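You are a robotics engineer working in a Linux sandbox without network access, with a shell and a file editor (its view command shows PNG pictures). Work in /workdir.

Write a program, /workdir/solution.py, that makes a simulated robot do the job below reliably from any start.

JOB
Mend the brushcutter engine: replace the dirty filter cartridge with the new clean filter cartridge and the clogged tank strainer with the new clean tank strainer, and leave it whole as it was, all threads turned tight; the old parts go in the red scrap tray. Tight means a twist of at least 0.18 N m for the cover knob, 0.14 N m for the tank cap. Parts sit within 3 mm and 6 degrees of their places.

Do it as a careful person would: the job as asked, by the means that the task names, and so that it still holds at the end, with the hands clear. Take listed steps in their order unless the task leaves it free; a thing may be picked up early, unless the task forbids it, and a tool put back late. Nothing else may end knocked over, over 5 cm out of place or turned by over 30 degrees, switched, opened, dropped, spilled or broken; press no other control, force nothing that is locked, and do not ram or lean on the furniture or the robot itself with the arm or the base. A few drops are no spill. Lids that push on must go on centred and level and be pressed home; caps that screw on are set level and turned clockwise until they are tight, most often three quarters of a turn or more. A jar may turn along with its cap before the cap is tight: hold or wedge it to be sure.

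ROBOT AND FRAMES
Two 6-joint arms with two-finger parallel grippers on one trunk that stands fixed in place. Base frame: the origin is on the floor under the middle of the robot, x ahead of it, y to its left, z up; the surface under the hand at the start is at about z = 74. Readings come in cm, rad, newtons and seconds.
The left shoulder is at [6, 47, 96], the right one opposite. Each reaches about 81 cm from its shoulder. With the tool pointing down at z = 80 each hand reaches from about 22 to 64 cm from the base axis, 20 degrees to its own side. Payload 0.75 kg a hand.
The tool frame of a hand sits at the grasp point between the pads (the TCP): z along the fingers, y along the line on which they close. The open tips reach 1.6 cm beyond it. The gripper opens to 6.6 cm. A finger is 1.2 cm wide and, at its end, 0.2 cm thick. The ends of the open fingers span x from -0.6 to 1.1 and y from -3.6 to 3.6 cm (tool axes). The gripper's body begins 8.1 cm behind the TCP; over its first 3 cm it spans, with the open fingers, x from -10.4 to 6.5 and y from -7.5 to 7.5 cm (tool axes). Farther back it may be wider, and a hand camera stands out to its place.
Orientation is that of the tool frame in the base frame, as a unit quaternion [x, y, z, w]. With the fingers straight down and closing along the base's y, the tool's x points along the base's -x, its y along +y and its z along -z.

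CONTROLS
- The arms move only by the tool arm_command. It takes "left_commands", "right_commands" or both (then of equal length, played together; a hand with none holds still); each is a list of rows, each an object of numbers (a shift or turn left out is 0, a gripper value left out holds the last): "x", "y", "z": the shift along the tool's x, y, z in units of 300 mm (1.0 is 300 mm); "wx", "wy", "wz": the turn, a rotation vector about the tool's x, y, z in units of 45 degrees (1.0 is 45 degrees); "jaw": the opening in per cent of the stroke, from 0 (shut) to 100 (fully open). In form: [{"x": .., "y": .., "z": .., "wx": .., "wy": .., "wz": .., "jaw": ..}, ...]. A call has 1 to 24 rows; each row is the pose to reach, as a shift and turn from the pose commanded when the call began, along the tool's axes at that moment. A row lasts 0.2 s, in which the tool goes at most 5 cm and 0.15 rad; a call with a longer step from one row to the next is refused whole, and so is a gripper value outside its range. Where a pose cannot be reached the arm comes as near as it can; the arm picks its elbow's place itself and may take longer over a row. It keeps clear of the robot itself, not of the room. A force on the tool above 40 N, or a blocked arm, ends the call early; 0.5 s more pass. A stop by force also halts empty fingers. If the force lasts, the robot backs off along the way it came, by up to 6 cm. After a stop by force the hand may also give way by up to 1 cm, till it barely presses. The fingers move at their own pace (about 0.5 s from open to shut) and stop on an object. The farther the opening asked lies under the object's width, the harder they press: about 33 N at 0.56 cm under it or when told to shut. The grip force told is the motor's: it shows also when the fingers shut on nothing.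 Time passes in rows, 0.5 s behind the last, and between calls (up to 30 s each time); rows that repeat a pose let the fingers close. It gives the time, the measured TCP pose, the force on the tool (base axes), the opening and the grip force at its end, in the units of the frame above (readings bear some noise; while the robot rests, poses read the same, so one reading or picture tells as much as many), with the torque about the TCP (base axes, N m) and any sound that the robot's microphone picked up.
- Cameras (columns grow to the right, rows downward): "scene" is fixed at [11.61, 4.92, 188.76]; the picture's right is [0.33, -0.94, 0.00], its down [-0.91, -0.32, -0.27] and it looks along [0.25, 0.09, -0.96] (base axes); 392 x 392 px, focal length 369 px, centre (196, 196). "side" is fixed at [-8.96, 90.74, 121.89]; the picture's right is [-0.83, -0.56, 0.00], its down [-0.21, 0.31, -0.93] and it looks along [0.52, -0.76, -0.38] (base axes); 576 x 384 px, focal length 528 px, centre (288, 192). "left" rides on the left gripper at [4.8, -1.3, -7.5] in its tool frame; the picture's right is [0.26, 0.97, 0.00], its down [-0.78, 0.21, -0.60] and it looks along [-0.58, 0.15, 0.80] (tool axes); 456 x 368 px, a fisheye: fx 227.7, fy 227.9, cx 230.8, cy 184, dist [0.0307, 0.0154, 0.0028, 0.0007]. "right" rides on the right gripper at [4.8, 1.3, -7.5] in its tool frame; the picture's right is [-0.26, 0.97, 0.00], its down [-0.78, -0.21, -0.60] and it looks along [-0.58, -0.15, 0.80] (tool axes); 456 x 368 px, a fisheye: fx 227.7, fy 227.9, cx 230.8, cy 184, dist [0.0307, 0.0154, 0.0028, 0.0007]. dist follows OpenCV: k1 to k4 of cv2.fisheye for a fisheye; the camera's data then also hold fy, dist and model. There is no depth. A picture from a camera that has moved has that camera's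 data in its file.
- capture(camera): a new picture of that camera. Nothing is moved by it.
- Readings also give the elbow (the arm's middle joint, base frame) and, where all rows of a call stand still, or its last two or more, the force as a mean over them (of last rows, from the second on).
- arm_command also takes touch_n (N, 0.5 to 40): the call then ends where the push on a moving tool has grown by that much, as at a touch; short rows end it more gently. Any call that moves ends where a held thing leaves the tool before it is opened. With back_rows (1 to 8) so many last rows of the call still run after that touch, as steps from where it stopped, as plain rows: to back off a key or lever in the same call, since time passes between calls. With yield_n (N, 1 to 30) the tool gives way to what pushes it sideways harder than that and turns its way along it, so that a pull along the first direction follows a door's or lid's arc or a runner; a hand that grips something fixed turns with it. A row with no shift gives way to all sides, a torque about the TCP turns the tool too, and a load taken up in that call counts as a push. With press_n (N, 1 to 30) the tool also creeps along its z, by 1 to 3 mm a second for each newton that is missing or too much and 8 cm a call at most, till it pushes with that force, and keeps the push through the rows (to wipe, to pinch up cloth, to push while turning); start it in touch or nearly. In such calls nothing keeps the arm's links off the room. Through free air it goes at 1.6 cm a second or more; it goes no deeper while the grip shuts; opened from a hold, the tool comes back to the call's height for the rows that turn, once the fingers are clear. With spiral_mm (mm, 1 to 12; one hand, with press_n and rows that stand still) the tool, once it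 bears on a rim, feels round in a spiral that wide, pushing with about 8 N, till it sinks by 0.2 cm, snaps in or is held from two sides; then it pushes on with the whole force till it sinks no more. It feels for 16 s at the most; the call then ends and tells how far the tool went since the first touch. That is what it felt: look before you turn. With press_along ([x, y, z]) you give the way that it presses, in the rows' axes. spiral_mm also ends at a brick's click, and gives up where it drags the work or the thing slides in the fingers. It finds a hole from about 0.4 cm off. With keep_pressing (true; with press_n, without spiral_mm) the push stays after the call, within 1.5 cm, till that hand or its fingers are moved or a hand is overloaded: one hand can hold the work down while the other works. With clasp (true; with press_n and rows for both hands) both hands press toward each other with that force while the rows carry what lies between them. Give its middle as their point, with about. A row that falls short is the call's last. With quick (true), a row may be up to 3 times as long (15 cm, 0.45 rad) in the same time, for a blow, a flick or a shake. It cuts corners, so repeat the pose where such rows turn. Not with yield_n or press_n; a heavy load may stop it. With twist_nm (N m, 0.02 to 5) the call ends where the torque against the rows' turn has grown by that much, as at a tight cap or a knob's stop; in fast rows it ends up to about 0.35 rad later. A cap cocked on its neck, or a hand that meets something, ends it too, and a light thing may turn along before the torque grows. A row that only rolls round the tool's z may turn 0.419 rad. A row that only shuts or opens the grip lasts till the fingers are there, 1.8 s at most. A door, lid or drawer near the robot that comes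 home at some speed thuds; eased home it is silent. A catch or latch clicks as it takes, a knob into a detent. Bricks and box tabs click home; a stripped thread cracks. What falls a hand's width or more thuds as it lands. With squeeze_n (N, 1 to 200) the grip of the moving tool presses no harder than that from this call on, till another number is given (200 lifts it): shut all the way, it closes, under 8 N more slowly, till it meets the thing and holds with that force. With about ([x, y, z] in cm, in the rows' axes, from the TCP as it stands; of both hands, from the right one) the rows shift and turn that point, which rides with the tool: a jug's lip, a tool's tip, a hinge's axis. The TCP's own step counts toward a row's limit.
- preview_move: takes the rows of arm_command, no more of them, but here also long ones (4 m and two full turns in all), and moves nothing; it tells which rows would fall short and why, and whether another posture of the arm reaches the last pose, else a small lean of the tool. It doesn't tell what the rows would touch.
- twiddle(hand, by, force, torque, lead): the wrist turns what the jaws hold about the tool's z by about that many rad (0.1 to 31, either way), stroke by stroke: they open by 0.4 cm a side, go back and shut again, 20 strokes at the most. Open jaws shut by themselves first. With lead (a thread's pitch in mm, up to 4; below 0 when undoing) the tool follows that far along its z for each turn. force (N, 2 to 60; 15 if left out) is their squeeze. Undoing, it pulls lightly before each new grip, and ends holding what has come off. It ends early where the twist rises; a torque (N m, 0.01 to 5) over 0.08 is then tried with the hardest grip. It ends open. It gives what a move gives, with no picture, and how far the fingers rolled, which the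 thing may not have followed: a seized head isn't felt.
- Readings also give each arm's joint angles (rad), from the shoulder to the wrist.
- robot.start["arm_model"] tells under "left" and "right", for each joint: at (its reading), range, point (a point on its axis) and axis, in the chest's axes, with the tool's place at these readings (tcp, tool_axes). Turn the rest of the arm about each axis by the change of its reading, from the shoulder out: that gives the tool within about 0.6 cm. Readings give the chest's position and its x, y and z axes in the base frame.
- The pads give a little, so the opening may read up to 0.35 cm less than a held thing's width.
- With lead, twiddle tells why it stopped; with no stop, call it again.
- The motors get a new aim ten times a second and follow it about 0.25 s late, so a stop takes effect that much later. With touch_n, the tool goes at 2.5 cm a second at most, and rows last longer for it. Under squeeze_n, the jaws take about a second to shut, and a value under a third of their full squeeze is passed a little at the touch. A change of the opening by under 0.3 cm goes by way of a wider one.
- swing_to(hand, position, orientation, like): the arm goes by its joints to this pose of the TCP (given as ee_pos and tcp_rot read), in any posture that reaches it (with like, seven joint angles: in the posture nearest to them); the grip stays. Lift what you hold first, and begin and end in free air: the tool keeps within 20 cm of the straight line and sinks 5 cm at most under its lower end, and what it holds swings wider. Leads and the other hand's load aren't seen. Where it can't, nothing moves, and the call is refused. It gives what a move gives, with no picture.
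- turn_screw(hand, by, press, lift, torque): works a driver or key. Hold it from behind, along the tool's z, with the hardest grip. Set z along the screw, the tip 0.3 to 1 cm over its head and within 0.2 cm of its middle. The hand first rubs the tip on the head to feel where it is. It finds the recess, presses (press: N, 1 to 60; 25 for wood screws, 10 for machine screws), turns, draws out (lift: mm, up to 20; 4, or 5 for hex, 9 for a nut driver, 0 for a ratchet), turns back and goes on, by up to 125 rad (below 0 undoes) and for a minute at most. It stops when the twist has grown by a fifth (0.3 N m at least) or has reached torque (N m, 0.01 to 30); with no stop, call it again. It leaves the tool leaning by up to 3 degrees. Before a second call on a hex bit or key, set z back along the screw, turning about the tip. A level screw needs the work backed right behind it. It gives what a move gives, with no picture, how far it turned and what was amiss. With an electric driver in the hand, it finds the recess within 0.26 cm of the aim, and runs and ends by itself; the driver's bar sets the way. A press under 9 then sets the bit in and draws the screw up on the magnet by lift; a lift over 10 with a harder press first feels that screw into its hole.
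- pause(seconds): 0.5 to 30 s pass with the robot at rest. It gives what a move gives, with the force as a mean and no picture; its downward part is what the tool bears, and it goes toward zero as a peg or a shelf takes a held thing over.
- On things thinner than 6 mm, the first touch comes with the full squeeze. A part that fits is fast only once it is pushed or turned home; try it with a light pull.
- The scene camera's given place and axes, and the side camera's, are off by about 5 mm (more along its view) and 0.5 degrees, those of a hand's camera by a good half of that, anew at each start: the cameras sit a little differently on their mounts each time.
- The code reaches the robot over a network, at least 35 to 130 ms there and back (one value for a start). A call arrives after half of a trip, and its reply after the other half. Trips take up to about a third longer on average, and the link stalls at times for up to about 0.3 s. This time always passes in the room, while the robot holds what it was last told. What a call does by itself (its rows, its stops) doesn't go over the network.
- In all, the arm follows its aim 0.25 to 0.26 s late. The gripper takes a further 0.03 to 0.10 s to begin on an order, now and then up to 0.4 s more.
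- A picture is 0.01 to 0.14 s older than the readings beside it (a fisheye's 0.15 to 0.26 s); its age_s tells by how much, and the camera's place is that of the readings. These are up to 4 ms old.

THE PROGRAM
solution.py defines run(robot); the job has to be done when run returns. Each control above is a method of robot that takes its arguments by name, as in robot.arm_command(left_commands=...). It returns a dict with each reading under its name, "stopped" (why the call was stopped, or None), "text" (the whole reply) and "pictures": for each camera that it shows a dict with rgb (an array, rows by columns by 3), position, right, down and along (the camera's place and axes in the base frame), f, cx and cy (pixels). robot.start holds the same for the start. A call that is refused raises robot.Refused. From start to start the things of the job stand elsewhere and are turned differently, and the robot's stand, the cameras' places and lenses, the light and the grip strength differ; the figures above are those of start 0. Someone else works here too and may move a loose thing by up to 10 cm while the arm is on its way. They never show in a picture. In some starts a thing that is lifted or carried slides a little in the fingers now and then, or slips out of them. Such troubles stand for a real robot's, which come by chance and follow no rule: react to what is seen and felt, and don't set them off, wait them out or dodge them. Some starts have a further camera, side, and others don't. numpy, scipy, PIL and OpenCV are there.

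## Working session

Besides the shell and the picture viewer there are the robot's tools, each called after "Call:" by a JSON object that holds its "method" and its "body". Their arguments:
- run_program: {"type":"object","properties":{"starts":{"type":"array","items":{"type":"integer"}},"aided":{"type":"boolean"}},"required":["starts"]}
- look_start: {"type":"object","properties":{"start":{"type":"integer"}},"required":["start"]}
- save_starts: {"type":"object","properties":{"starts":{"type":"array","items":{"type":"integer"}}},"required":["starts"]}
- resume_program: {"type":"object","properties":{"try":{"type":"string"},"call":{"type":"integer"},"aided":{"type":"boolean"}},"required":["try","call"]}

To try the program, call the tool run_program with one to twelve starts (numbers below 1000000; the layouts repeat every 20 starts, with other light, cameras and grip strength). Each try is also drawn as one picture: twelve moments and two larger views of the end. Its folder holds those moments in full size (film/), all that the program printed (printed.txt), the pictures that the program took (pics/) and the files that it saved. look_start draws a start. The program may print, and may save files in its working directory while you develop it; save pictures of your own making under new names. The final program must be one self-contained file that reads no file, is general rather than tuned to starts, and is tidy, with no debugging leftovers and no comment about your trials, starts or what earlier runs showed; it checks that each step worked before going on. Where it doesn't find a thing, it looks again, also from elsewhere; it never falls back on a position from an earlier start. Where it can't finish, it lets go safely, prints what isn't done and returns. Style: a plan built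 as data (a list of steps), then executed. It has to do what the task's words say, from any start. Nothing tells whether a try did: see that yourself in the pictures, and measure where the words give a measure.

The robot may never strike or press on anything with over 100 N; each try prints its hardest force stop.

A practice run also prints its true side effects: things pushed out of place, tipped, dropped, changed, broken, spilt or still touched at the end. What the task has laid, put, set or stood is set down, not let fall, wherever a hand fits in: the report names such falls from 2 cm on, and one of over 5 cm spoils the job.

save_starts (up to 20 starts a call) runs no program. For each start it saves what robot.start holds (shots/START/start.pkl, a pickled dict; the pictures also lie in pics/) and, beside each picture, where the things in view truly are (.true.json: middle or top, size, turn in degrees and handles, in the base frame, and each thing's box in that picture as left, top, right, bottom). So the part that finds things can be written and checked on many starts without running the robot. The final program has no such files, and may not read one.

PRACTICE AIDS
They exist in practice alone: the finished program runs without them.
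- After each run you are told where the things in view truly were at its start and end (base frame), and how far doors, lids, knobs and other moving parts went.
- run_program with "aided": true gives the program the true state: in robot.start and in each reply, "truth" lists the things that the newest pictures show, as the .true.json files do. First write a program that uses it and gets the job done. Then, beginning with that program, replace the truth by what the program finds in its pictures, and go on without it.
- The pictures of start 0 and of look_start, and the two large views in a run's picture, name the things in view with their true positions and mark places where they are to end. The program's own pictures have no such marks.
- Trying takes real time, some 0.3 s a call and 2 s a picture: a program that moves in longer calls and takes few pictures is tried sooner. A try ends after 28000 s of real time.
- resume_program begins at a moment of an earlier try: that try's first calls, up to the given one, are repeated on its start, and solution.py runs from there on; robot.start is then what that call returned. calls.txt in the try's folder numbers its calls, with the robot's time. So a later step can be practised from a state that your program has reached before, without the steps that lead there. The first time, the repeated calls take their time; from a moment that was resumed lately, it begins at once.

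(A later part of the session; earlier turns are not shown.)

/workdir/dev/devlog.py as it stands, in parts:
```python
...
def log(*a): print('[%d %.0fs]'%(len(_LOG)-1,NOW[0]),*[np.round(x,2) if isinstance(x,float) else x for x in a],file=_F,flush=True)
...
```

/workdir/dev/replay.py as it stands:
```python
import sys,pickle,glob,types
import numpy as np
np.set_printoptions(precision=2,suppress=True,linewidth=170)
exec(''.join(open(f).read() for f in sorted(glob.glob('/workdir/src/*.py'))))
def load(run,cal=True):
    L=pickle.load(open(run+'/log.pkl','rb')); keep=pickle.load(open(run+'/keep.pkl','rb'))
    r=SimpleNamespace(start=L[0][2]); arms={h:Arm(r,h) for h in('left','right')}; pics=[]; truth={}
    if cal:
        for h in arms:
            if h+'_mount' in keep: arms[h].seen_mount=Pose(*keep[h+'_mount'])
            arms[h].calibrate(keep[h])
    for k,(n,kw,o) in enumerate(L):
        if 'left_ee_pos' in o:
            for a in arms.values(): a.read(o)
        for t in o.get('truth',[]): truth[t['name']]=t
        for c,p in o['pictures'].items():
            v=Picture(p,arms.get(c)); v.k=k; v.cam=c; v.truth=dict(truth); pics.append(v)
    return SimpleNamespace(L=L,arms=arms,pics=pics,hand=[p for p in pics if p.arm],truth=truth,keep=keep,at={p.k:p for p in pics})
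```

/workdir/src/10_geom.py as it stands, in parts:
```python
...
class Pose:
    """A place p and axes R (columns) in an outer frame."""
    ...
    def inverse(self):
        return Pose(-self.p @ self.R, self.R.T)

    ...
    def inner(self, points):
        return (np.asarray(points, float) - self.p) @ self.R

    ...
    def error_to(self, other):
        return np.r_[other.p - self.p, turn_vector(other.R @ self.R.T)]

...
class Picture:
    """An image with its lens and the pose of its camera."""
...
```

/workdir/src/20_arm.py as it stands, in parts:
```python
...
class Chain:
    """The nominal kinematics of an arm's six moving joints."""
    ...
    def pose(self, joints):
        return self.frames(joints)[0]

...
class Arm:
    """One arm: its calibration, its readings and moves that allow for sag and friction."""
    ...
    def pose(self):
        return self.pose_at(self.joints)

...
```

```bash
cd /workdir && cat > tmp/t.py <<'E'
import sys,time; sys.path.insert(0,'dev')
from replay import *
np.set_printoptions(precision=3)
for run in ('008_start0','008_start4','006_start7','006_start3'):
  L=pickle.load(open(f'runs/{run}/log.pkl','rb'))
  for h in('left','right'):
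    a=Arm(SimpleNamespace(start=L[0][2]),h); M=[];E=[]
    for n,kw,o in L[:55]:
        if h+'_ee_pos' in o: t=Pose(o[h+'_ee_pos'],Rotation.from_quat(o[h+'_tcp_rot']).as_matrix()); q=np.array(o[h+'_joint angles'])[Chain.MOVING]
        if h in o['pictures']: M.append(a.told_mount.error_to(t.inverse()*Picture(o['pictures'][h]).told)*[1,1,1,57,57,57]); E.append((a.chain.pose(q).inverse()*t).p)
    print(run,h,a.told_mount.p,'first',M[0][:3],'rest',np.mean(M[1:],0),np.std(M[1:],0)[:3],'fk',E[0],np.mean(E[1:],0),np.std(E[1:],0))
print(L[0][2]['arm_model']['right']); print({k:v for k,v in L[0][2]['pictures']['right'].items() if k!='rgb'})
E
python tmp/t.py
```

```text
008_start0 left [ 4.797 -1.247 -7.408] first [-0.04   0.002 -0.007] rest [ 0.015 -0.011  0.005  0.032  0.049  0.009] [0.025 0.023 0.013] fk [-0.011  0.005  0.021] [-0.007 -0.009 -0.014] [0.018 0.032 0.023]
008_start0 right [ 4.809  1.452 -7.314] first [ 0.004 -0.005  0.012] rest [-0.091 -0.087  0.027  0.03  -0.067  0.021] [0.08  0.091 0.025] fk [ 0.044  0.034 -0.012] [ 0.001 -0.006 -0.015] [0.02  0.025 0.034]
008_start4 left [ 4.861 -1.256 -7.389] first [-0.007 -0.014 -0.008] rest [-0.002 -0.016 -0.022 -0.006  0.019  0.044] [0.025 0.028 0.024] fk [ 0.04  -0.007 -0.   ] [ 0.014 -0.002  0.014] [0.017 0.034 0.022]
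008_start4 right [ 4.997  1.226 -7.297] first [-0.013  0.012 -0.002] rest [-0.041  0.096 -0.025  0.001 -0.019  0.041] [0.066 0.082 0.036] fk [ 0.043 -0.009  0.046] [-0.006  0.024 -0.011] [0.03  0.028 0.036]
006_start7 left [ 4.846 -1.243 -7.419] first [-0.017  0.022  0.036] rest [ 0.005 -0.019  0.005  0.024 -0.019 -0.001] [0.02  0.014 0.014] fk [ 0.02  -0.022 -0.025] [-0.012 -0.007 -0.012] [0.019 0.02  0.023]
006_start7 right [ 4.989  1.318 -7.345] first [0.007 0.014 0.018] rest [-0.108  0.062  0.002 -0.048  0.002 -0.005] [0.09  0.075 0.021] fk [ 0.052  0.011 -0.009] [-0.001 -0.02  -0.022] [0.024 0.018 0.038]
006_start3 left [ 4.831 -1.221 -7.404] first [ 0.001 -0.019  0.002] rest [ 0.002 -0.029 -0.01   0.022 -0.038  0.01 ] [0.028 0.02  0.013] fk [-0.008  0.026 -0.033] [-0.001  0.006 -0.01 ] [0.017 0.016 0.025]
006_start3 right [ 4.931  1.397 -7.342] first [-0.018 -0.    -0.009] rest [-0.105  0.004  0.013 -0.012 -0.024  0.018] [0.09 0.04 0.02] fk [ 0.033 -0.007  0.001] [-0.017  0.009 -0.026] [0.023 0.027 0.039]
{'at': [1.08263, 0.47281, 0.0, 0.87301, 0.00087, 1.81252, 1.07774], 'range': [[-3.05433, 3.05433], [-1.81514, 1.22173], [0.0, 0.0], [0.03491, 3.10669], [-3.05433, 3.05433], [-1.8326, 2.19911], [-3.05433, 3.05433]], 'point': [[6.0, -47.0, -4.81], [6.0, -47.0, 0.0], [6.0, -47.0, 0.0], [14.89, -30.25, 24.0], [24.04, -13.03, 28.46], [28.61, -4.43, 30.69], [28.52, -4.57, 20.22]], 'axis': [[0.0, 0.0, 1.0], [-0.8832, 0.469, 0.0], [0.0, 0.0, 0.0], [-0.8832, 0.469, 0.0], [0.4571, 0.8609, 0.2232], [-0.8833, 0.4688, 0.0009], [-0.0086, -0.0143, -0.9999]], 'slides': [False, False, False, False, False, False, False], 'tcp': [28.44, -4.71, 10.72], 'tool_axes': [[-1.0, -0.0043, 0.0079], [-0.0044, 0.9999, -0.0142], [-0.0078, -0.0143, -0.9999]]}
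{'position': array([ 23.57,  -3.24, 114.08]), 'right': array([ 0.251,  0.968, -0.016]), 'down': array([ 0.782, -0.193,  0.592]), 'along': array([ 0.57 , -0.161, -0.805]), 'f': 227.7, 'cx': 230.8, 'cy': 184.0, 'fy': 227.9, 'dist': array([0.031, 0.015, 0.003, 0.001]), 'model': 'fisheye', 'age_s': 0.259}
```

```bash
cd /workdir && cat > tmp/t.py <<'E'
import sys,time; sys.path.insert(0,'dev')
from replay import *
np.set_printoptions(precision=3)
for run in ('008_start0','008_start4','008_start9','006_start7','006_start3'):
  L=pickle.load(open(f'runs/{run}/log.pkl','rb'))
  for h in('left','right'):
    a=Arm(SimpleNamespace(start=L[0][2]),h); A=[];b=[];Q=[]
    for n,kw,o in L:
        if h+'_ee_pos' in o: t=Pose(o[h+'_ee_pos'],Rotation.from_quat(o[h+'_tcp_rot']).as_matrix()); q=np.array(o[h+'_joint angles'])[Chain.MOVING]
        if h in o['pictures']: c=Picture(o['pictures'][h]).told; A.append(np.c_[t.R,np.eye(3)]); b.append(c.p-t.p); Q.append(np.r_[q,t.p,t.inner(c.p),(a.chain.pose(q).inverse()*t).p])
    A=np.vstack(A);b=np.concatenate(b); x=np.linalg.lstsq(A,b)[0]; print(run,h,x,np.std(A@x-b))
    if run=='008_start0' and h=='right': print(np.array(Q)[:12])
E
python tmp/t.py
```

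```text
008_start0 left [ 4.824 -1.282 -7.461  0.042  0.02  -0.056] 0.012827096447431019
008_start0 right [ 4.818  1.27  -7.454  0.023  0.192 -0.149] 0.01488804931972581
[[  0.942   0.459   0.988  -0.002   1.71    0.937  34.29   -8.09  104.      4.813   1.447  -7.303   0.044   0.034  -0.012]
 [  0.681   0.      1.506   0.      1.637  -0.007  33.87  -24.43  107.96    4.676   1.403  -7.3     0.013  -0.013   0.006]
 [  0.887   0.428   1.211   0.002   1.503   1.215  36.2    -9.96   98.77    4.858   1.479  -7.311  -0.033  -0.024   0.032]
 [  0.86    0.475   1.124  -0.005   1.543  -1.218  38.07   -9.93   99.15    4.652   1.187  -7.306   0.014  -0.03   -0.016]
 [  0.846   0.408   1.379   0.007   0.799  -0.003  43.81   -4.09   97.8     4.765   1.349  -7.24    0.005   0.041  -0.036]
 [  1.119   0.553   0.826  -0.003   1.766  -0.002  27.98   -1.83  104.21    4.641   1.336  -7.295  -0.018   0.004  -0.065]
 [  0.684   0.518   1.04    0.075   1.426  -0.471  46.26  -12.24   99.81    4.643   1.335  -7.26   -0.004   0.012   0.02 ]
 [ -0.031  -0.461   2.016   0.002   1.593   0.009  27.83  -47.66  106.06    4.789   1.466  -7.298   0.031  -0.033  -0.046]
 [  0.962   0.565   1.131  -0.058   1.257   0.002  38.17   -2.85   94.75    4.683   1.357  -7.289   0.012  -0.038   0.066]
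 [  1.049   0.78    0.775  -0.23    1.578   1.644  37.63   -1.17   94.13    4.903   1.43   -7.316  -0.     -0.002   0.038]
 [  1.038   0.778   0.888  -0.227   1.47    1.649  37.94   -1.57   90.86    4.941   1.422  -7.331   0.054   0.025   0.001]
 [  1.04    0.768   0.89   -0.225   1.468   1.649  37.87   -1.53   91.34    4.935   1.418  -7.305  -0.016  -0.025   0.021]]
008_start4 left [ 4.818 -1.273 -7.475 -0.038  0.017 -0.075] 0.014022989184648683
008_start4 right [ 4.843  1.281 -7.488 -0.134 -0.053 -0.183] 0.012974375771493457
008_start9 left [ 4.824 -1.278 -7.468 -0.002 -0.028 -0.051] 0.016641503508941773
008_start9 right [ 4.807  1.274 -7.472  0.068 -0.092 -0.115] 0.014362946403727851
006_start7 left [ 4.82  -1.272 -7.452 -0.018  0.024 -0.045] 0.014999526454083324
006_start7 right [ 4.806  1.273 -7.466 -0.163  0.037 -0.142] 0.017615581616711645
006_start3 left [ 4.826 -1.284 -7.435  0.006  0.043 -0.03 ] 0.01463797385535687
006_start3 right [ 4.812  1.28  -7.506 -0.106  0.105 -0.181] 0.020701777614903143
```

```bash
cd /workdir && ls . src dev runs && wc -l src/*.py dev/*.py && cat src/00_head.py src/10_geom.py
```

```text
.:
dev
pics
runs
shots
solution.py
src
start0
tmp

dev:
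common.py
devlog.py
draw.py
e1.py
e2.py
e3.py
e4.py
e5.py
e5b.py
e6.py
evalcal.py
kin0.py
lib0.py
prof.py
recal.py
replay.py
sfm.py
sheet.py
vis0.py

runs:
002_start0
003_start0
003_start1
003_start2
003_start8
004_start0
005_start0
005_start4
006_start0
006_start12
006_start17
006_start3
006_start4
006_start7
006_start8
006_start9
007_start0
007_start4
007_start9
008_start0
008_start4
008_start9

src:
00_head.py
10_geom.py
20_arm.py
30_calib.py
40_vision.py
   29 src/00_head.py
  131 src/10_geom.py
  221 src/20_arm.py
  119 src/30_calib.py
  111 src/40_vision.py
   38 dev/common.py
   27 dev/devlog.py
   13 dev/draw.py
   24 dev/e1.py
   17 dev/e2.py
   46 dev/e3.py
   24 dev/e4.py
   16 dev/e5.py
   13 dev/e5b.py
   56 dev/e6.py
   18 dev/evalcal.py
   20 dev/kin0.py
   57 dev/lib0.py
   18 dev/prof.py
   21 dev/recal.py
   18 dev/replay.py
  110 dev/sfm.py
   15 dev/sheet.py
   62 dev/vis0.py
 1224 total
"""Service the brushcutter engine: renew its filter cartridge and its tank strainer.

Lengths are in cm and angles in rad, in the base frame.
"""
from copy import copy
from itertools import pairwise
from types import SimpleNamespace

import cv2
import numpy as np
from scipy.optimize import least_squares
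from scipy.sparse import coo_matrix
from scipy.sparse.csgraph import connected_components
from scipy.spatial.transform import Rotation

BENCH = 74.0
STROKE = 6.6
REACH = 58.3
STIFFNESS = 18.0
WRIST_BEND = 0.25
LINK_WEIGHTS = np.array([7.8, 7.4, 9.8])
SAG = np.radians([[0, -0.05, -0.8, 0, 0, 0], [0, -0.13, 0.11, -0.5, -0.5, 0]])
FRICTION = np.radians([[0.1, 0.19, 0.0, 0.14, 0.15, 0.15], [0, 0.07, 0.11, 0.4, 0.4, 0]])
ERROR_SPREAD = np.r_[np.radians([0.6, 0.5, 0.5, 2.2, 2.2, 2.2] + [0.1] * 3), [0.03] * 3, np.radians([0.4] * 3), [0.25] * 3]
FINGER_OUTLINE = np.array([(1.58, 4.21, -1.14), (1.02, 3.22, 1.45), (0.06, 3.19, 1.37), (-1.44, 3.58, -3.09)])
FINGER_HULL = np.array([(1.1, 3.15, 1.55), (0, 3.1, 1.5), (1.1, 3.5, 1.55), (2.4, 5.2, -4), (2.9, 3.6, -4.8), (2.9, 6, -5),
                        (-2.6, 3.8, -5.6), (-2.6, 3.8, -7), (2, 7, -7)])


# ---------------------------------------------------------------- geometry

UP = np.array([0.0, 0.0, 1.0])
DEG = np.pi / 180
FINGERS_DOWN = np.diag([-1.0, 1.0, -1.0])


class Failed(Exception):
    """A step did not work."""


def turn(vector):
    return Rotation.from_rotvec(vector).as_matrix()


def turn_vector(matrix):
    return Rotation.from_matrix(matrix).as_rotvec()


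def orthonormal(matrix):
    u, _, v = np.linalg.svd(np.array(matrix, float))
    return u @ v


def length(v):
    return np.linalg.norm(v, axis=-1)


def unit(v):
    return v / length(v)[..., None]


def skew(v):
    return np.cross(np.eye(3), v[..., None, :])


def bearing(v):
    return np.arctan2(v[1], v[0])


def wrap(angle, period=2 * np.pi):
    return (angle + period / 2) % period - period / 2


class Pose:
    """A place p and axes R (columns) in an outer frame."""

    def __init__(self, p=(0, 0, 0), R=np.eye(3)):
        self.p, self.R = np.array(p, float), np.array(R, float)

    def __mul__(self, other):
        return Pose(self.p + self.R @ other.p, self.R @ other.R)

    def inverse(self):
        return Pose(-self.p @ self.R, self.R.T)

    def outer(self, points):
        return np.asarray(points, float) @ self.R.T + self.p

    def inner(self, points):
        return (np.asarray(points, float) - self.p) @ self.R

    def shifted(self, by):
        return Pose(self.p + by, self.R)

    def raised(self, by):
        return self.shifted(by * UP)

    def turned(self, vector, about):
        R = turn(vector)
        return Pose(about + R @ (self.p - about), R @ self.R)

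    def toward(self, other, share):
        return Pose(self.p + share * (other.p - self.p), turn(share * turn_vector(other.R @ self.R.T)) @ self.R)

    def error_to(self, other):
        return np.r_[other.p - self.p, turn_vector(other.R @ self.R.T)]

    @property
    def yaw(self):
        return bearing(self.R[:, 0])


class Picture:
    """An image with its lens and the pose of its camera."""

    def __init__(self, data, arm=None):
        self.rgb = np.ascontiguousarray(data["rgb"], np.uint8)
        self.colour = self.rgb.astype(np.float32)
        self.focal = np.array([data["f"], data.get("fy", data["f"])], float)
        self.middle = np.array([data["cx"], data["cy"]], float) - 0.5
        self.fisheye = np.r_[np.array(data["dist"])[::-1], 1.0] if data.get("model") == "fisheye" else None
        self.told = Pose(data["position"], orthonormal([data["right"], data["down"], data["along"]]).T)
        self.pose, self.arm = self.told, arm
        self.clear = np.zeros(self.rgb.shape[:2], np.float32)
        self.clear[2:-2, 2:-2] = 1
        if arm:
            self.joints = arm.chain.solve(self.told * arm.told_mount.inverse(), arm.joints)
            self.opening = arm.opening
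            self.place()

    def place(self):
        """Set the camera where the arm's calibration puts it, and mask the fingers."""
        self.tool = self.arm.pose_at(self.joints)
        self.pose = self.tool * self.arm.mount
        rows, columns = np.indices(self.clear.shape)
        self.clear[2:-2, 2:-2] = (np.hypot(columns - self.middle[0], rows - self.middle[1]) < 1.08 * self.focal[0])[2:-2, 2:-2]
        finger = FINGER_HULL - (0, (STROKE - self.opening) / 2, 0)
        for sign in (-1, 1):
            pixels = self.lens(self.arm.mount.inner(finger * (1, sign, 1)))
            cv2.fillConvexPoly(self.clear, cv2.convexHull(pixels.round().astype(np.int32)), 0)

    def lens(self, points):
        """Pixels of points given in the camera's frame."""
        if self.fisheye is None:
            return points[..., :2] / np.maximum(points[..., 2:], 1e-3) * self.focal + self.middle
        off_axis = length(points[..., :2]) + 1e-12
        angle = np.arctan2(off_axis, points[..., 2])
        stretch = angle * np.polyval(self.fisheye, angle ** 2) / off_axis
        return points[..., :2] * stretch[..., None] * self.focal + self.middle

    def pixels(self, points):
        return self.lens(self.pose.inner(points))

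    def sample(self, image, pixels):
        grid = np.clip(pixels, -9, 9999).astype(np.float32)
        if grid.ndim == 2:
            return self.sample(image, grid[None])[0]
        return cv2.remap(image, grid[..., 0], grid[..., 1], cv2.INTER_LINEAR)
```

```bash
cd /workdir && cat src/20_arm.py
```

```text
# ---------------------------------------------------------------- arms

class Chain:
    """The nominal kinematics of an arm's six moving joints."""

    MOVING = [0, 1, 3, 4, 5, 6]

    def __init__(self, model, chest):
        self.at = np.array(model["at"])[self.MOVING]
        self.range = np.array(model["range"])[self.MOVING]
        self.points = chest.outer(model["point"])[self.MOVING]
        self.axes = unit(np.array(model["axis"])[self.MOVING] @ chest.R.T)
        self.tool = chest * Pose(model["tcp"], orthonormal(model["tool_axes"]).T)

    def frames(self, joints):
        """The tool's pose, and a point on and the direction of each joint's axis."""
        moved, points, axes = Pose(), [], []
        for point, axis, R in zip(self.points, self.axes, turn(self.axes * (joints - self.at)[:, None])):
            points.append(moved.outer(point))
            axes.append(moved.R @ axis)
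            moved = moved * Pose(point - R @ point, R)
        return moved * self.tool, np.array(points), np.array(axes)

    def pose(self, joints):
        return self.frames(joints)[0]

    def jacobian(self, joints):
        pose, points, axes = self.frames(joints)
        return pose, np.vstack([np.cross(axes, pose.p - points).T, axes.T])

    def solve(self, goal, joints):
        joints = np.array(joints, float)
        for _ in range(40):
            pose, J = self.jacobian(joints)
            error = pose.error_to(goal)
            if abs(error).max() < 1e-5:
                break
            step = np.linalg.solve(J.T @ J + 1e-5 * np.eye(6), J.T @ error)
            joints += step / max(1.0, abs(step).max() / 0.3)
        return joints

    def slack(self, joints):
        """How far a command must lead each joint: for its sag, and either way for its friction."""
        pose, points, axes = self.frames(joints)
        centres = np.array([points[1:3].mean(0), (points[2] + points[4]) / 2, points[4] + 9 * pose.R[:, 2]])
        moments = np.cross(centres[None] - points[:, None], -np.outer(LINK_WEIGHTS, UP) / 100)
        load = np.array([moments[j, first:].sum(0) @ axes[j] for j, first in enumerate((0, 0, 1, 2, 2, 2))])
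        return SAG[0] + SAG[1] * load, FRICTION[0] + FRICTION[1] * abs(load)


class Arm:
    """One arm: its calibration, its readings and moves that allow for sag and friction."""

    def __init__(self, robot, side):
        self.robot, self.side, start = robot, side, robot.start
        self.chain = Chain(start["arm_model"][side], Pose(start["chest position"], orthonormal(start["chest axes"]).T))
        self.shoulder = self.chain.points[1]
        self.hand_length = length(self.chain.tool.p - self.chain.points[4])
        self.told_mount = self.chain.tool.inverse() * Picture(start["pictures"][side]).told
        self.seen_mount = self.told_mount
        self.calibrate(np.zeros(len(ERROR_SPREAD)))
        self.read(start)
        self.play = np.zeros(6)
        self.command = self.expected_command()

    def calibrate(self, errors):
        """Errors: six joint offsets, the camera's turn and shift, the arm base's turn and shift."""
        self.errors = errors
        self.mount = Pose(errors[9:12], turn(errors[6:9])) * self.seen_mount
        self.base = Pose().turned(errors[12:15], self.shoulder).shifted(errors[15:18])

    def camera_jacobian(self, joints):
        """The camera's turn and shift for a change in each of the errors."""
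        tool, points, axes = self.chain.frames(joints + self.errors[:6])
        eye, none, one = tool.outer(self.mount.p), np.zeros((3, 3)), np.eye(3)
        return np.block([[axes.T, tool.R, none, one, none],
                         [np.cross(axes, eye - points).T, skew(tool.p - eye) @ tool.R, tool.R, skew(self.shoulder - eye), one]])

    def pose_at(self, joints):
        return self.base * self.chain.pose(joints + self.errors[:6])

    @property
    def pose(self):
        return self.pose_at(self.joints)

    def joints_for(self, pose, near):
        return self.chain.solve(self.base.inverse() * pose, near + self.errors[:6]) - self.errors[:6]

    def stretch(self, pose):
        """The distance from the shoulder to the wrist."""
        return length(pose.p - self.hand_length * pose.R[:, 2] - self.base.outer(self.shoulder))

    def aimed(self, point, lean=0.0, swivel=0.0):
        """Tool axes that point down, lean away from the shoulder and are then swivelled about the vertical."""
        return turn((bearing(point - self.shoulder) + swivel) * UP) @ turn([0, -lean, 0]) @ FINGERS_DOWN

    def swivel(self, pose):
        return wrap(bearing(pose.R[:, 1]) - np.pi / 2 - bearing(pose.p - self.shoulder))

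    def reaches(self, *path):
        """Whether the arm takes the poses with its wrist bent, well inside its reach and its joints' ranges."""
        if max(map(self.stretch, path)) > REACH:
            return False
        hand = self.chain.axes[0, 2]
        joints = np.array([hand * bearing(path[0].p - self.shoulder), 0.5, 1.4, 0, 1.2, -hand * self.swivel(path[0])])
        for pose in path:
            joints = self.joints_for(pose, joints)
            if joints[4] < WRIST_BEND or ((self.chain.range - joints[:, None]) * (-1, 1)).min() < 0.08:
                return False
        return True

    def read(self, reply):
        def value(name):
            return np.array(reply[f"{self.side}_{name}"], float)

        joints = value("joint angles")[Chain.MOVING]
        pose, J = self.chain.jacobian(joints)
        self.joints = joints + J[:3].T @ np.linalg.solve(J[:3] @ J[:3].T + 100 * np.eye(3), value("ee_pos") - pose.p)
        self.opening, self.grip_force = float(value("grip_width")), float(value("finger_force"))
        self.force, self.torque = value("contact_force"), value("torque")

    def steady(self):
        """Wait till the arm has stopped creeping."""
        for _ in range(4):
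            before = self.pose.p
            self.read(self.robot.pause(seconds=0.6))
            if length(self.pose.p - before) < 0.025:
                return

    def look(self):
        self.steady()
        return Picture(self.robot.capture(camera=self.side)["pictures"][self.side], self)

    def expected_command(self):
        sag, friction = self.chain.slack(self.joints)
        return self.chain.pose(self.joints + sag + friction * self.play)

    def send(self, commands, jaw=None, **options):
        """Play commanded poses; returns why the robot stopped, or None."""
        rows = []
        for command in commands:
            step = self.command.inverse() * command
            values = np.r_[step.p / 30, turn_vector(step.R) / (np.pi / 4)]
            rows.append(dict(zip(("x", "y", "z", "wx", "wy", "wz"), values.tolist())))
            if jaw is not None:
                rows[-1]["jaw"] = float(np.clip(100 * jaw / STROKE, 0, 100))
        reply = self.robot.arm_command(**{self.side + "_commands": rows}, **options)
        self.read(reply)
        self.command = self.chain.pose(self.joints) if reply["stopped"] else commands[-1]
        return reply["stopped"]

    def follow(self, path, rest=0, **options):
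        """Lead the tool through the poses of a path, one to a row."""
        joints, track = self.joints, []
        for pose in path:
            joints = self.joints_for(pose, joints)
            track.append(joints)
        commands, last, before = [], self.command, self.joints
        limit = np.array([4.8, 0.145]) * (3 if options.get("quick") else 1)
        for joints in track:
            self.play = np.clip(self.play + (joints - before) / (0.08 * DEG), -1, 1)
            sag, friction = self.chain.slack(joints)
            command = self.chain.pose(joints + sag + friction * self.play)
            parts = int(max(length(last.error_to(command).reshape(2, 3)) / limit)) + 1
            commands += [last.toward(command, (k + 1) / parts) for k in range(parts)]
            last, before = command, joints
        commands += [last] * rest
        for chunk in np.array_split(np.array(commands), -(-len(commands) // 24)):
            stopped = self.send(list(chunk), **options)
            if stopped:
                return stopped
        return None

    def line(self, *goals, step=3.5, swing=0.12):
        """Poses on the straight lines from the tool through the goals."""
        path, start = [], self.pose
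        for goal in goals:
            spin = UP * np.diff([bearing(pose.p - self.shoulder) + self.swivel(pose) for pose in (start, goal)])
            unspun = goal.turned(-spin, goal.p)
            shift, tip = length(start.error_to(unspun).reshape(2, 3))
            parts = int(max(shift / step, np.hypot(tip, spin[2]) / swing)) + 1
            for share in np.arange(1, parts + 1) / parts:
                pose = start.toward(unspun, share)
                path.append(pose.turned(share * spin, pose.p))
            start = goal
        return path

    def move(self, *goals, step=3.5, swing=0.12, **options):
        """Move through free air, and learn from the result where the command stands."""
        stopped = self.follow(self.line(*goals, step=step, swing=swing), **options)
        if stopped:
            raise Failed(f"the {self.side} arm was stopped: {stopped}")
        expected = self.expected_command()
        self.command = Pose(self.command.toward(expected, 0.7).p, self.command.toward(expected, 0.3).R)

    def guide(self, path, **options):
        """Follow a path that begins where the tool is, with the load that it bears now."""
        self.command = self.expected_command()
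        return self.follow(path, **options)

    def ease(self, push=0.0):
        """Give way till the tool bears little more than a downward push."""
        for _ in range(4):
            load = self.force - push * UP
            if length(load) < 5:
                return
            self.send([self.command.shifted(load / STIFFNESS)])

    def settle(self, goal, within=0.08, point=(0, 0, 0), tries=5):
        """Correct until a point of the tool's frame is where the goal puts it."""
        for _ in range(tries):
            miss = goal.outer(point) - self.pose.outer(point)
            if length(miss * (1, 1, 0.5)) < within:
                return
            self.move(goal)

    def jaws(self, opening, force=None):
        options = {} if force is None else {"squeeze_n": force}
        self.send([self.command], jaw=opening, **options)
```

```bash
cd /workdir && cat src/30_calib.py src/40_vision.py
```

```text
# ---------------------------------------------------------------- self-calibration

def features(picture):
    """SIFT features of the picture as a camera looking straight down would see it."""
    half, focal = 330, 200.0
    grid = np.indices((2 * half + 1,) * 2).transpose(1, 2, 0)
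    pixels = picture.lens(np.dstack([(grid - half) / focal, -np.ones(grid.shape[:2])]) @ picture.pose.R)
    grey = cv2.cvtColor(picture.sample(picture.rgb, pixels), cv2.COLOR_RGB2GRAY)
    clear = picture.sample(cv2.erode(picture.clear, np.ones((15, 15))), pixels) > 0.99
    points, codes = cv2.SIFT_create(contrastThreshold=0.006).detectAndCompute(grey, clear.astype(np.uint8))
    keep = [k for k, point in enumerate(points) if point.size < 9]
    places = np.array([points[k].pt[::-1] for k in keep]).reshape(-1, 2) - 0.25
    flat = (places - half) / focal
    return SimpleNamespace(flat=flat, rays=unit(np.c_[flat, -np.ones(len(flat))]) @ picture.pose.R,
                           codes=codes[keep] if keep else [], angles=np.array([points[k].angle for k in keep]))


def matches(a, b):
    """Pairs of features that look alike and agree with one motion of the camera."""
    if min(len(a.codes), len(b.codes)) < 12:
        return []
    pairs = np.array([(m.queryIdx, m.trainIdx) for m, other in cv2.BFMatcher().knnMatch(a.codes, b.codes, 2)
                      if m.distance < 0.75 * other.distance
                      and abs(wrap(a.angles[m.queryIdx] - b.angles[m.trainIdx], 360)) < 25])
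    if len(pairs) < 12:
        return []
    _, good = cv2.findEssentialMat(a.flat[pairs[:, 0]], b.flat[pairs[:, 1]], np.eye(3), cv2.RANSAC, 0.999, 0.0035)
    return pairs[good.ravel() > 0] if good is not None and good.sum() >= 10 else []


def tracks(pictures):
    """Sightings of the same spots from several places: picture numbers, spot numbers and rays."""
    found = [features(picture) for picture in pictures]
    first = np.cumsum([0] + [len(f.flat) for f in found])
    links = np.array([(first[i] + m, first[j] + n) for i in range(len(found)) for j in range(i)
                      for m, n in matches(found[i], found[j])]).reshape(-1, 2)
    _, label = connected_components(coo_matrix((np.ones(len(links)), links.T), (first[-1],) * 2), directed=False)
    view = np.repeat(np.arange(len(found)), np.diff(first))
    eyes = np.array([picture.pose.p for picture in pictures])
    keep = np.zeros(len(label), bool)
    for spot in np.flatnonzero(np.bincount(label) >= 2):
        views = view[label == spot]
        keep[label == spot] = len(set(views)) == len(views) and np.ptp(eyes[views], axis=0).max() > 3
    return view[keep], np.unique(label[keep], return_inverse=True)[1], np.vstack([f.rays for f in found])[keep]


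def find_mount(arm, pictures):
    """Find where the camera sits on the hand from the open fingers, which stay sharp in the mean of its pictures."""
    edges = [pair for sign in (-1, 1) for pair in pairwise(FINGER_OUTLINE * (1, sign, 1))]
    points, next_points = (np.vstack([a + np.outer(np.linspace(0.12, 0.88, 16) + on, b - a) for a, b in edges]) for on in (0, 0.01))
    fingers = SimpleNamespace(points=points, next_points=next_points, visible=lambda eye: True)
    mean = copy(pictures[0])
    mean.colour, mean.clear, mean.pose = np.mean([p.colour for p in pictures], 0), np.ones_like(mean.clear), arm.told_mount
    pose = fit(mean, fingers, Pose(), [1.0] * 3 + [0.8 * DEG] * 3, reaches=(16, 10, 6, 3, 1.5, 1))
    if pose.score < 0.7:
        raise Failed(f"the {arm.side} camera doesn't show its fingers")
    arm.seen_mount = pose.inverse() * arm.told_mount
    arm.calibrate(arm.errors)


def calibrate(arms, pictures):
    """Find both arms' errors by bundle adjustment, with the bench top as the level.

    Returns the spots that were seen and the remaining doubt about the hands' tilt (rad).
    """
    view, spot, rays = tracks(pictures)
    if len(view) < 100:
        return np.zeros((0, 3)), np.inf
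    size, count = len(ERROR_SPREAD), spot.max() + 1
    prior = np.tile(ERROR_SPREAD ** -2.0, len(arms))

    def summed(values):
        total = np.zeros((count,) + values.shape[1:])
        np.add.at(total, spot, values)
        return total

    spots = None
    for step in range(50):
        poses = [p.arm.pose_at(p.joints) * p.arm.mount for p in pictures]
        eyes = np.array([pose.p for pose in poses])[view]
        seen = np.einsum("nij,nj->ni", np.array([pose.R for pose in poses])[view], rays)
        if spots is None:
            spots = summed(eyes + seen * ((BENCH + 3 - eyes[:, 2]) / seen[:, 2])[:, None]) / np.bincount(spot)[:, None]
        twists = np.zeros((len(pictures), 6, len(prior)))
        for twist, picture in zip(twists, pictures):
            first = arms.index(picture.arm) * size
            twist[:, first:first + size] = picture.arm.camera_jacobian(picture.joints)
        way = unit(spots[spot] - eyes)
        noise = max(0.4, 20 * 0.8 ** step) / pictures[0].focal[0]
        weight = 1 / np.hypot(noise, length(way - seen))[:, None, None]
        miss = (way - seen)[:, :, None] * weight
        by_spot = (np.eye(3) - way[:, :, None] * way[:, None]) / length(spots[spot] - eyes)[:, None, None] * weight
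        by_error = np.concatenate([skew(seen) * weight, -by_spot], 2) @ twists[view]
        normal = summed(by_spot @ by_spot) + 0.01 * np.eye(3)
        pull, coupling = summed(by_spot @ miss), summed(by_spot @ by_error)
        doubt = np.sqrt(np.linalg.inv(normal)[:, 2, 2])
        if step >= 22:
            height = spots[:, 2] - BENCH
            free_height = height - np.linalg.solve(normal, pull)[:, 2, 0]
            band = np.hypot(max(0.1, 0.8 * 0.88 ** (step - 22)), doubt)
            on_bench = np.exp(-0.5 * (free_height / band) ** 2) * (doubt < 0.4) / band ** 2
            normal[:, 2, 2] += on_bench
            pull[:, 2, 0] += on_bench * height
        inverse = np.linalg.inv(normal)
        errors = np.concatenate([arm.errors for arm in arms])
        reduced = (np.einsum("nki,nkj->ij", by_error, by_error) + np.diag(prior)
                   - np.einsum("nki,nkj->ij", coupling, inverse @ coupling))
        slope = (by_error * miss).sum((0, 1)) + prior * errors - (coupling * (inverse @ pull)).sum((0, 1))
        change = -np.linalg.solve(reduced, slope)
        spots -= np.clip((inverse @ (pull + coupling @ change[:, None]))[..., 0], -5, 5)
        for arm, own in zip(arms, (errors + change).reshape(-1, size)):
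            arm.calibrate(own)
    for picture in pictures:
        picture.place()
    tilt = twists[:, :2] @ np.linalg.inv(reduced) @ twists[:, :2].transpose(0, 2, 1)
    sure = (summed(1.0 * (length(way - seen) < 2 * noise)) >= 3) & (doubt < 0.5)
    return spots[sure], np.sqrt(np.trace(tilt, axis1=1, axis2=2).max())


# ---------------------------------------------------------------- finding round parts

class Shape:
    """A round part, with its origin in the middle of its top.

    rings: (radius, level) of the edges that show; lobes: the depth of a star's six lobes.
    """

    def __init__(self, rings, lobes=0.0):
        self.rings, self.lobes = np.array(rings, float), lobes
        self.radius = self.rings[:, 0].max()
        ring, angle = np.array([(k, a) for k, (radius, _) in enumerate(rings)
                                for a in np.linspace(0, 2 * np.pi, int(12 + 24 * radius), endpoint=False)]).T
        self.ring = ring.astype(int)
        self.points, self.next_points = self.outline(angle), self.outline(angle + 0.01)

    def outline(self, angle):
        radius, level = self.rings[self.ring].T
        radius = radius * (1 + self.lobes * np.cos(6 * angle))
        return np.c_[radius * np.cos(angle), radius * np.sin(angle), level]

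    def visible(self, eye):
        """Which edge points the part itself doesn't hide from an eye in its own frame."""
        seen = np.ones(len(self.points), bool)
        for radius, level in self.rings:
            share = (level - self.points[:, 2]) / (eye[2] - self.points[:, 2])
            x, y, _ = (self.points + share[:, None] * (eye - self.points)).T
            seen &= (share <= 0) | (np.hypot(x, y) > radius * (1 + self.lobes * np.cos(6 * np.arctan2(y, x))))
        return seen


def edge_profiles(picture, shape, pose, steps):
    """The shape's edge points in view, their normals in the picture, and the strength of the edges at steps along these."""
    pixels = picture.pixels(pose.outer(shape.points))
    along = unit(picture.pixels(pose.outer(shape.next_points)) - pixels)[:, None]
    across = along[..., ::-1] * (1, -1)
    lines = pixels[:, None] + steps[:, None] * across
    colours = np.array([[picture.sample(picture.colour, lines + side * across + k * along) for k in (-1, 0, 1)]
                        for side in (-0.7, 0.7)])
    contrast, slant = length((colours[1] - colours[0]).mean(0)), length((colours[:, 2] - colours[:, 0]).mean(0))
    peaks = (contrast == cv2.dilate(contrast, np.ones((1, 5)))) & (contrast > 4 + 1.5 * slant)
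    peaks[:, [0, -1]] = False
    seen = shape.visible(pose.inner(picture.pose.p)) & (picture.sample(picture.clear, pixels) > 0.99)
    return shape.points[seen], across[seen, 0], (peaks * np.sqrt(contrast))[seen]


def fit(picture, shape, guess, spread, reaches=(4, 2.5, 1.5, 1)):
    """Fit the shape's edges to the picture; spread: the doubt about the guess in x, y, z and about x, y, z.

    The pose comes with a score, the share of the edges in view that are there.
    """
    def moved(change):
        return guess.turned(change[3:], guess.p).shifted(change[:3])

    def offsets(change):
        return (picture.pixels(moved(change).outer(points)) * across).sum(1)

    change, prior = np.zeros(6), np.array(spread, float) ** -2
    for reach in reaches:
        steps = np.arange(-2 * reach, 2 * reach + 0.01, 0.25)
        points, across, strength = edge_profiles(picture, shape, moved(change), steps)
        slopes = (np.array([offsets(change + step) for step in 1e-4 * np.eye(6)]) - offsets(change)).T / 1e-4
        apart = np.tile(steps, (len(points), 1))
        for noise in np.geomspace(0.8, 0.4, 6) * reach:
            share = strength * np.exp(-0.5 * (apart / noise) ** 2)
            share /= share.sum(1, keepdims=True) + 2
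            step = np.linalg.solve(slopes.T * share.sum(1) @ slopes + np.diag(prior),
                                   slopes.T @ (share * apart).sum(1) - prior * change)
            change, apart = change + step, apart - (slopes @ step)[:, None]
    pose = moved(change)
    pose.score = (strength * (abs(apart) < 0.6)).any(1).sum() / max(len(points), 0.35 * len(shape.points))
    return pose


def top_view(picture, centre, span, cell):
    """A level grid round the centre: its points, their colours, and which of them are in view."""
    steps = np.arange(-span, span + cell / 2, cell)
    grid = centre + np.stack(np.meshgrid(steps, steps, [0], indexing="ij"), -1)[:, :, 0]
    pixels = picture.pixels(grid)
    return grid, picture.sample(picture.colour, pixels), picture.sample(picture.clear, pixels) > 0.99


def likely_poses(picture, shape, guess, span, cells, count):
    """Poses level with the guess and within span of it at which the picture's edges run like the shape's."""
    cell, eye, half = shape.radius / cells, picture.pose.p, 2 * cells
    centre = guess.outer(shape.rings[0, 1] * UP)
    grid, colour, clear = top_view(picture, centre, span + 1.5 * shape.radius, cell)
    down, right = np.gradient(cv2.GaussianBlur(colour, (0, 0), 0.8), axis=(0, 1))
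    edges = ((down + 1j * right) ** 2).sum(2)
    edges *= clear / (abs(edges) + 20)
    poses = [guess * Pose(R=turn(yaw * DEG * UP)) for yaw in (range(-30, 30, 10) if shape.lobes else [0])]
    scores = []
    for pose in poses:
        rays = pose.outer([shape.points, shape.next_points])[:, shape.visible(pose.inner(eye))] - eye
        first, second = (eye - centre + rays * (centre - eye)[2] / rays[..., 2:])[..., :2] / cell + half
        template = np.zeros((2 * half + 1,) * 2, complex)
        np.add.at(template, tuple(np.clip(first.round(), 0, 2 * half).astype(int).T), -(unit(second - first) @ (1, 1j)) ** 2)
        scores.append(sum(cv2.filter2D(part(edges), -1, part(template) / len(first), borderType=cv2.BORDER_CONSTANT)
                          for part in (np.real, np.imag)))
    score, best = np.max(scores, 0) * (length(grid - centre) <= span), np.argmax(scores, 0)
    peaks = np.argwhere((score == cv2.dilate(score, np.ones((5, 5)))) & (score > 0.1))
    return [poses[best[at]].shifted(grid[at] - centre) for at in sorted(map(tuple, peaks), key=lambda at: -score[at])[:count]]


def find(picture, shape, guess, span, spread=(1, 1, 0.3, 0.003, 0.003, 1)):
    """Poses within span of the guess at which the picture shows the shape, best first."""
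    poses = [fit(picture, shape, close, spread) for rough in likely_poses(picture, shape, guess, span, 12, 5)
             for close in likely_poses(picture, shape, rough, 0.8, 24, 2)]
    return sorted(poses, key=lambda pose: -pose.score)
```

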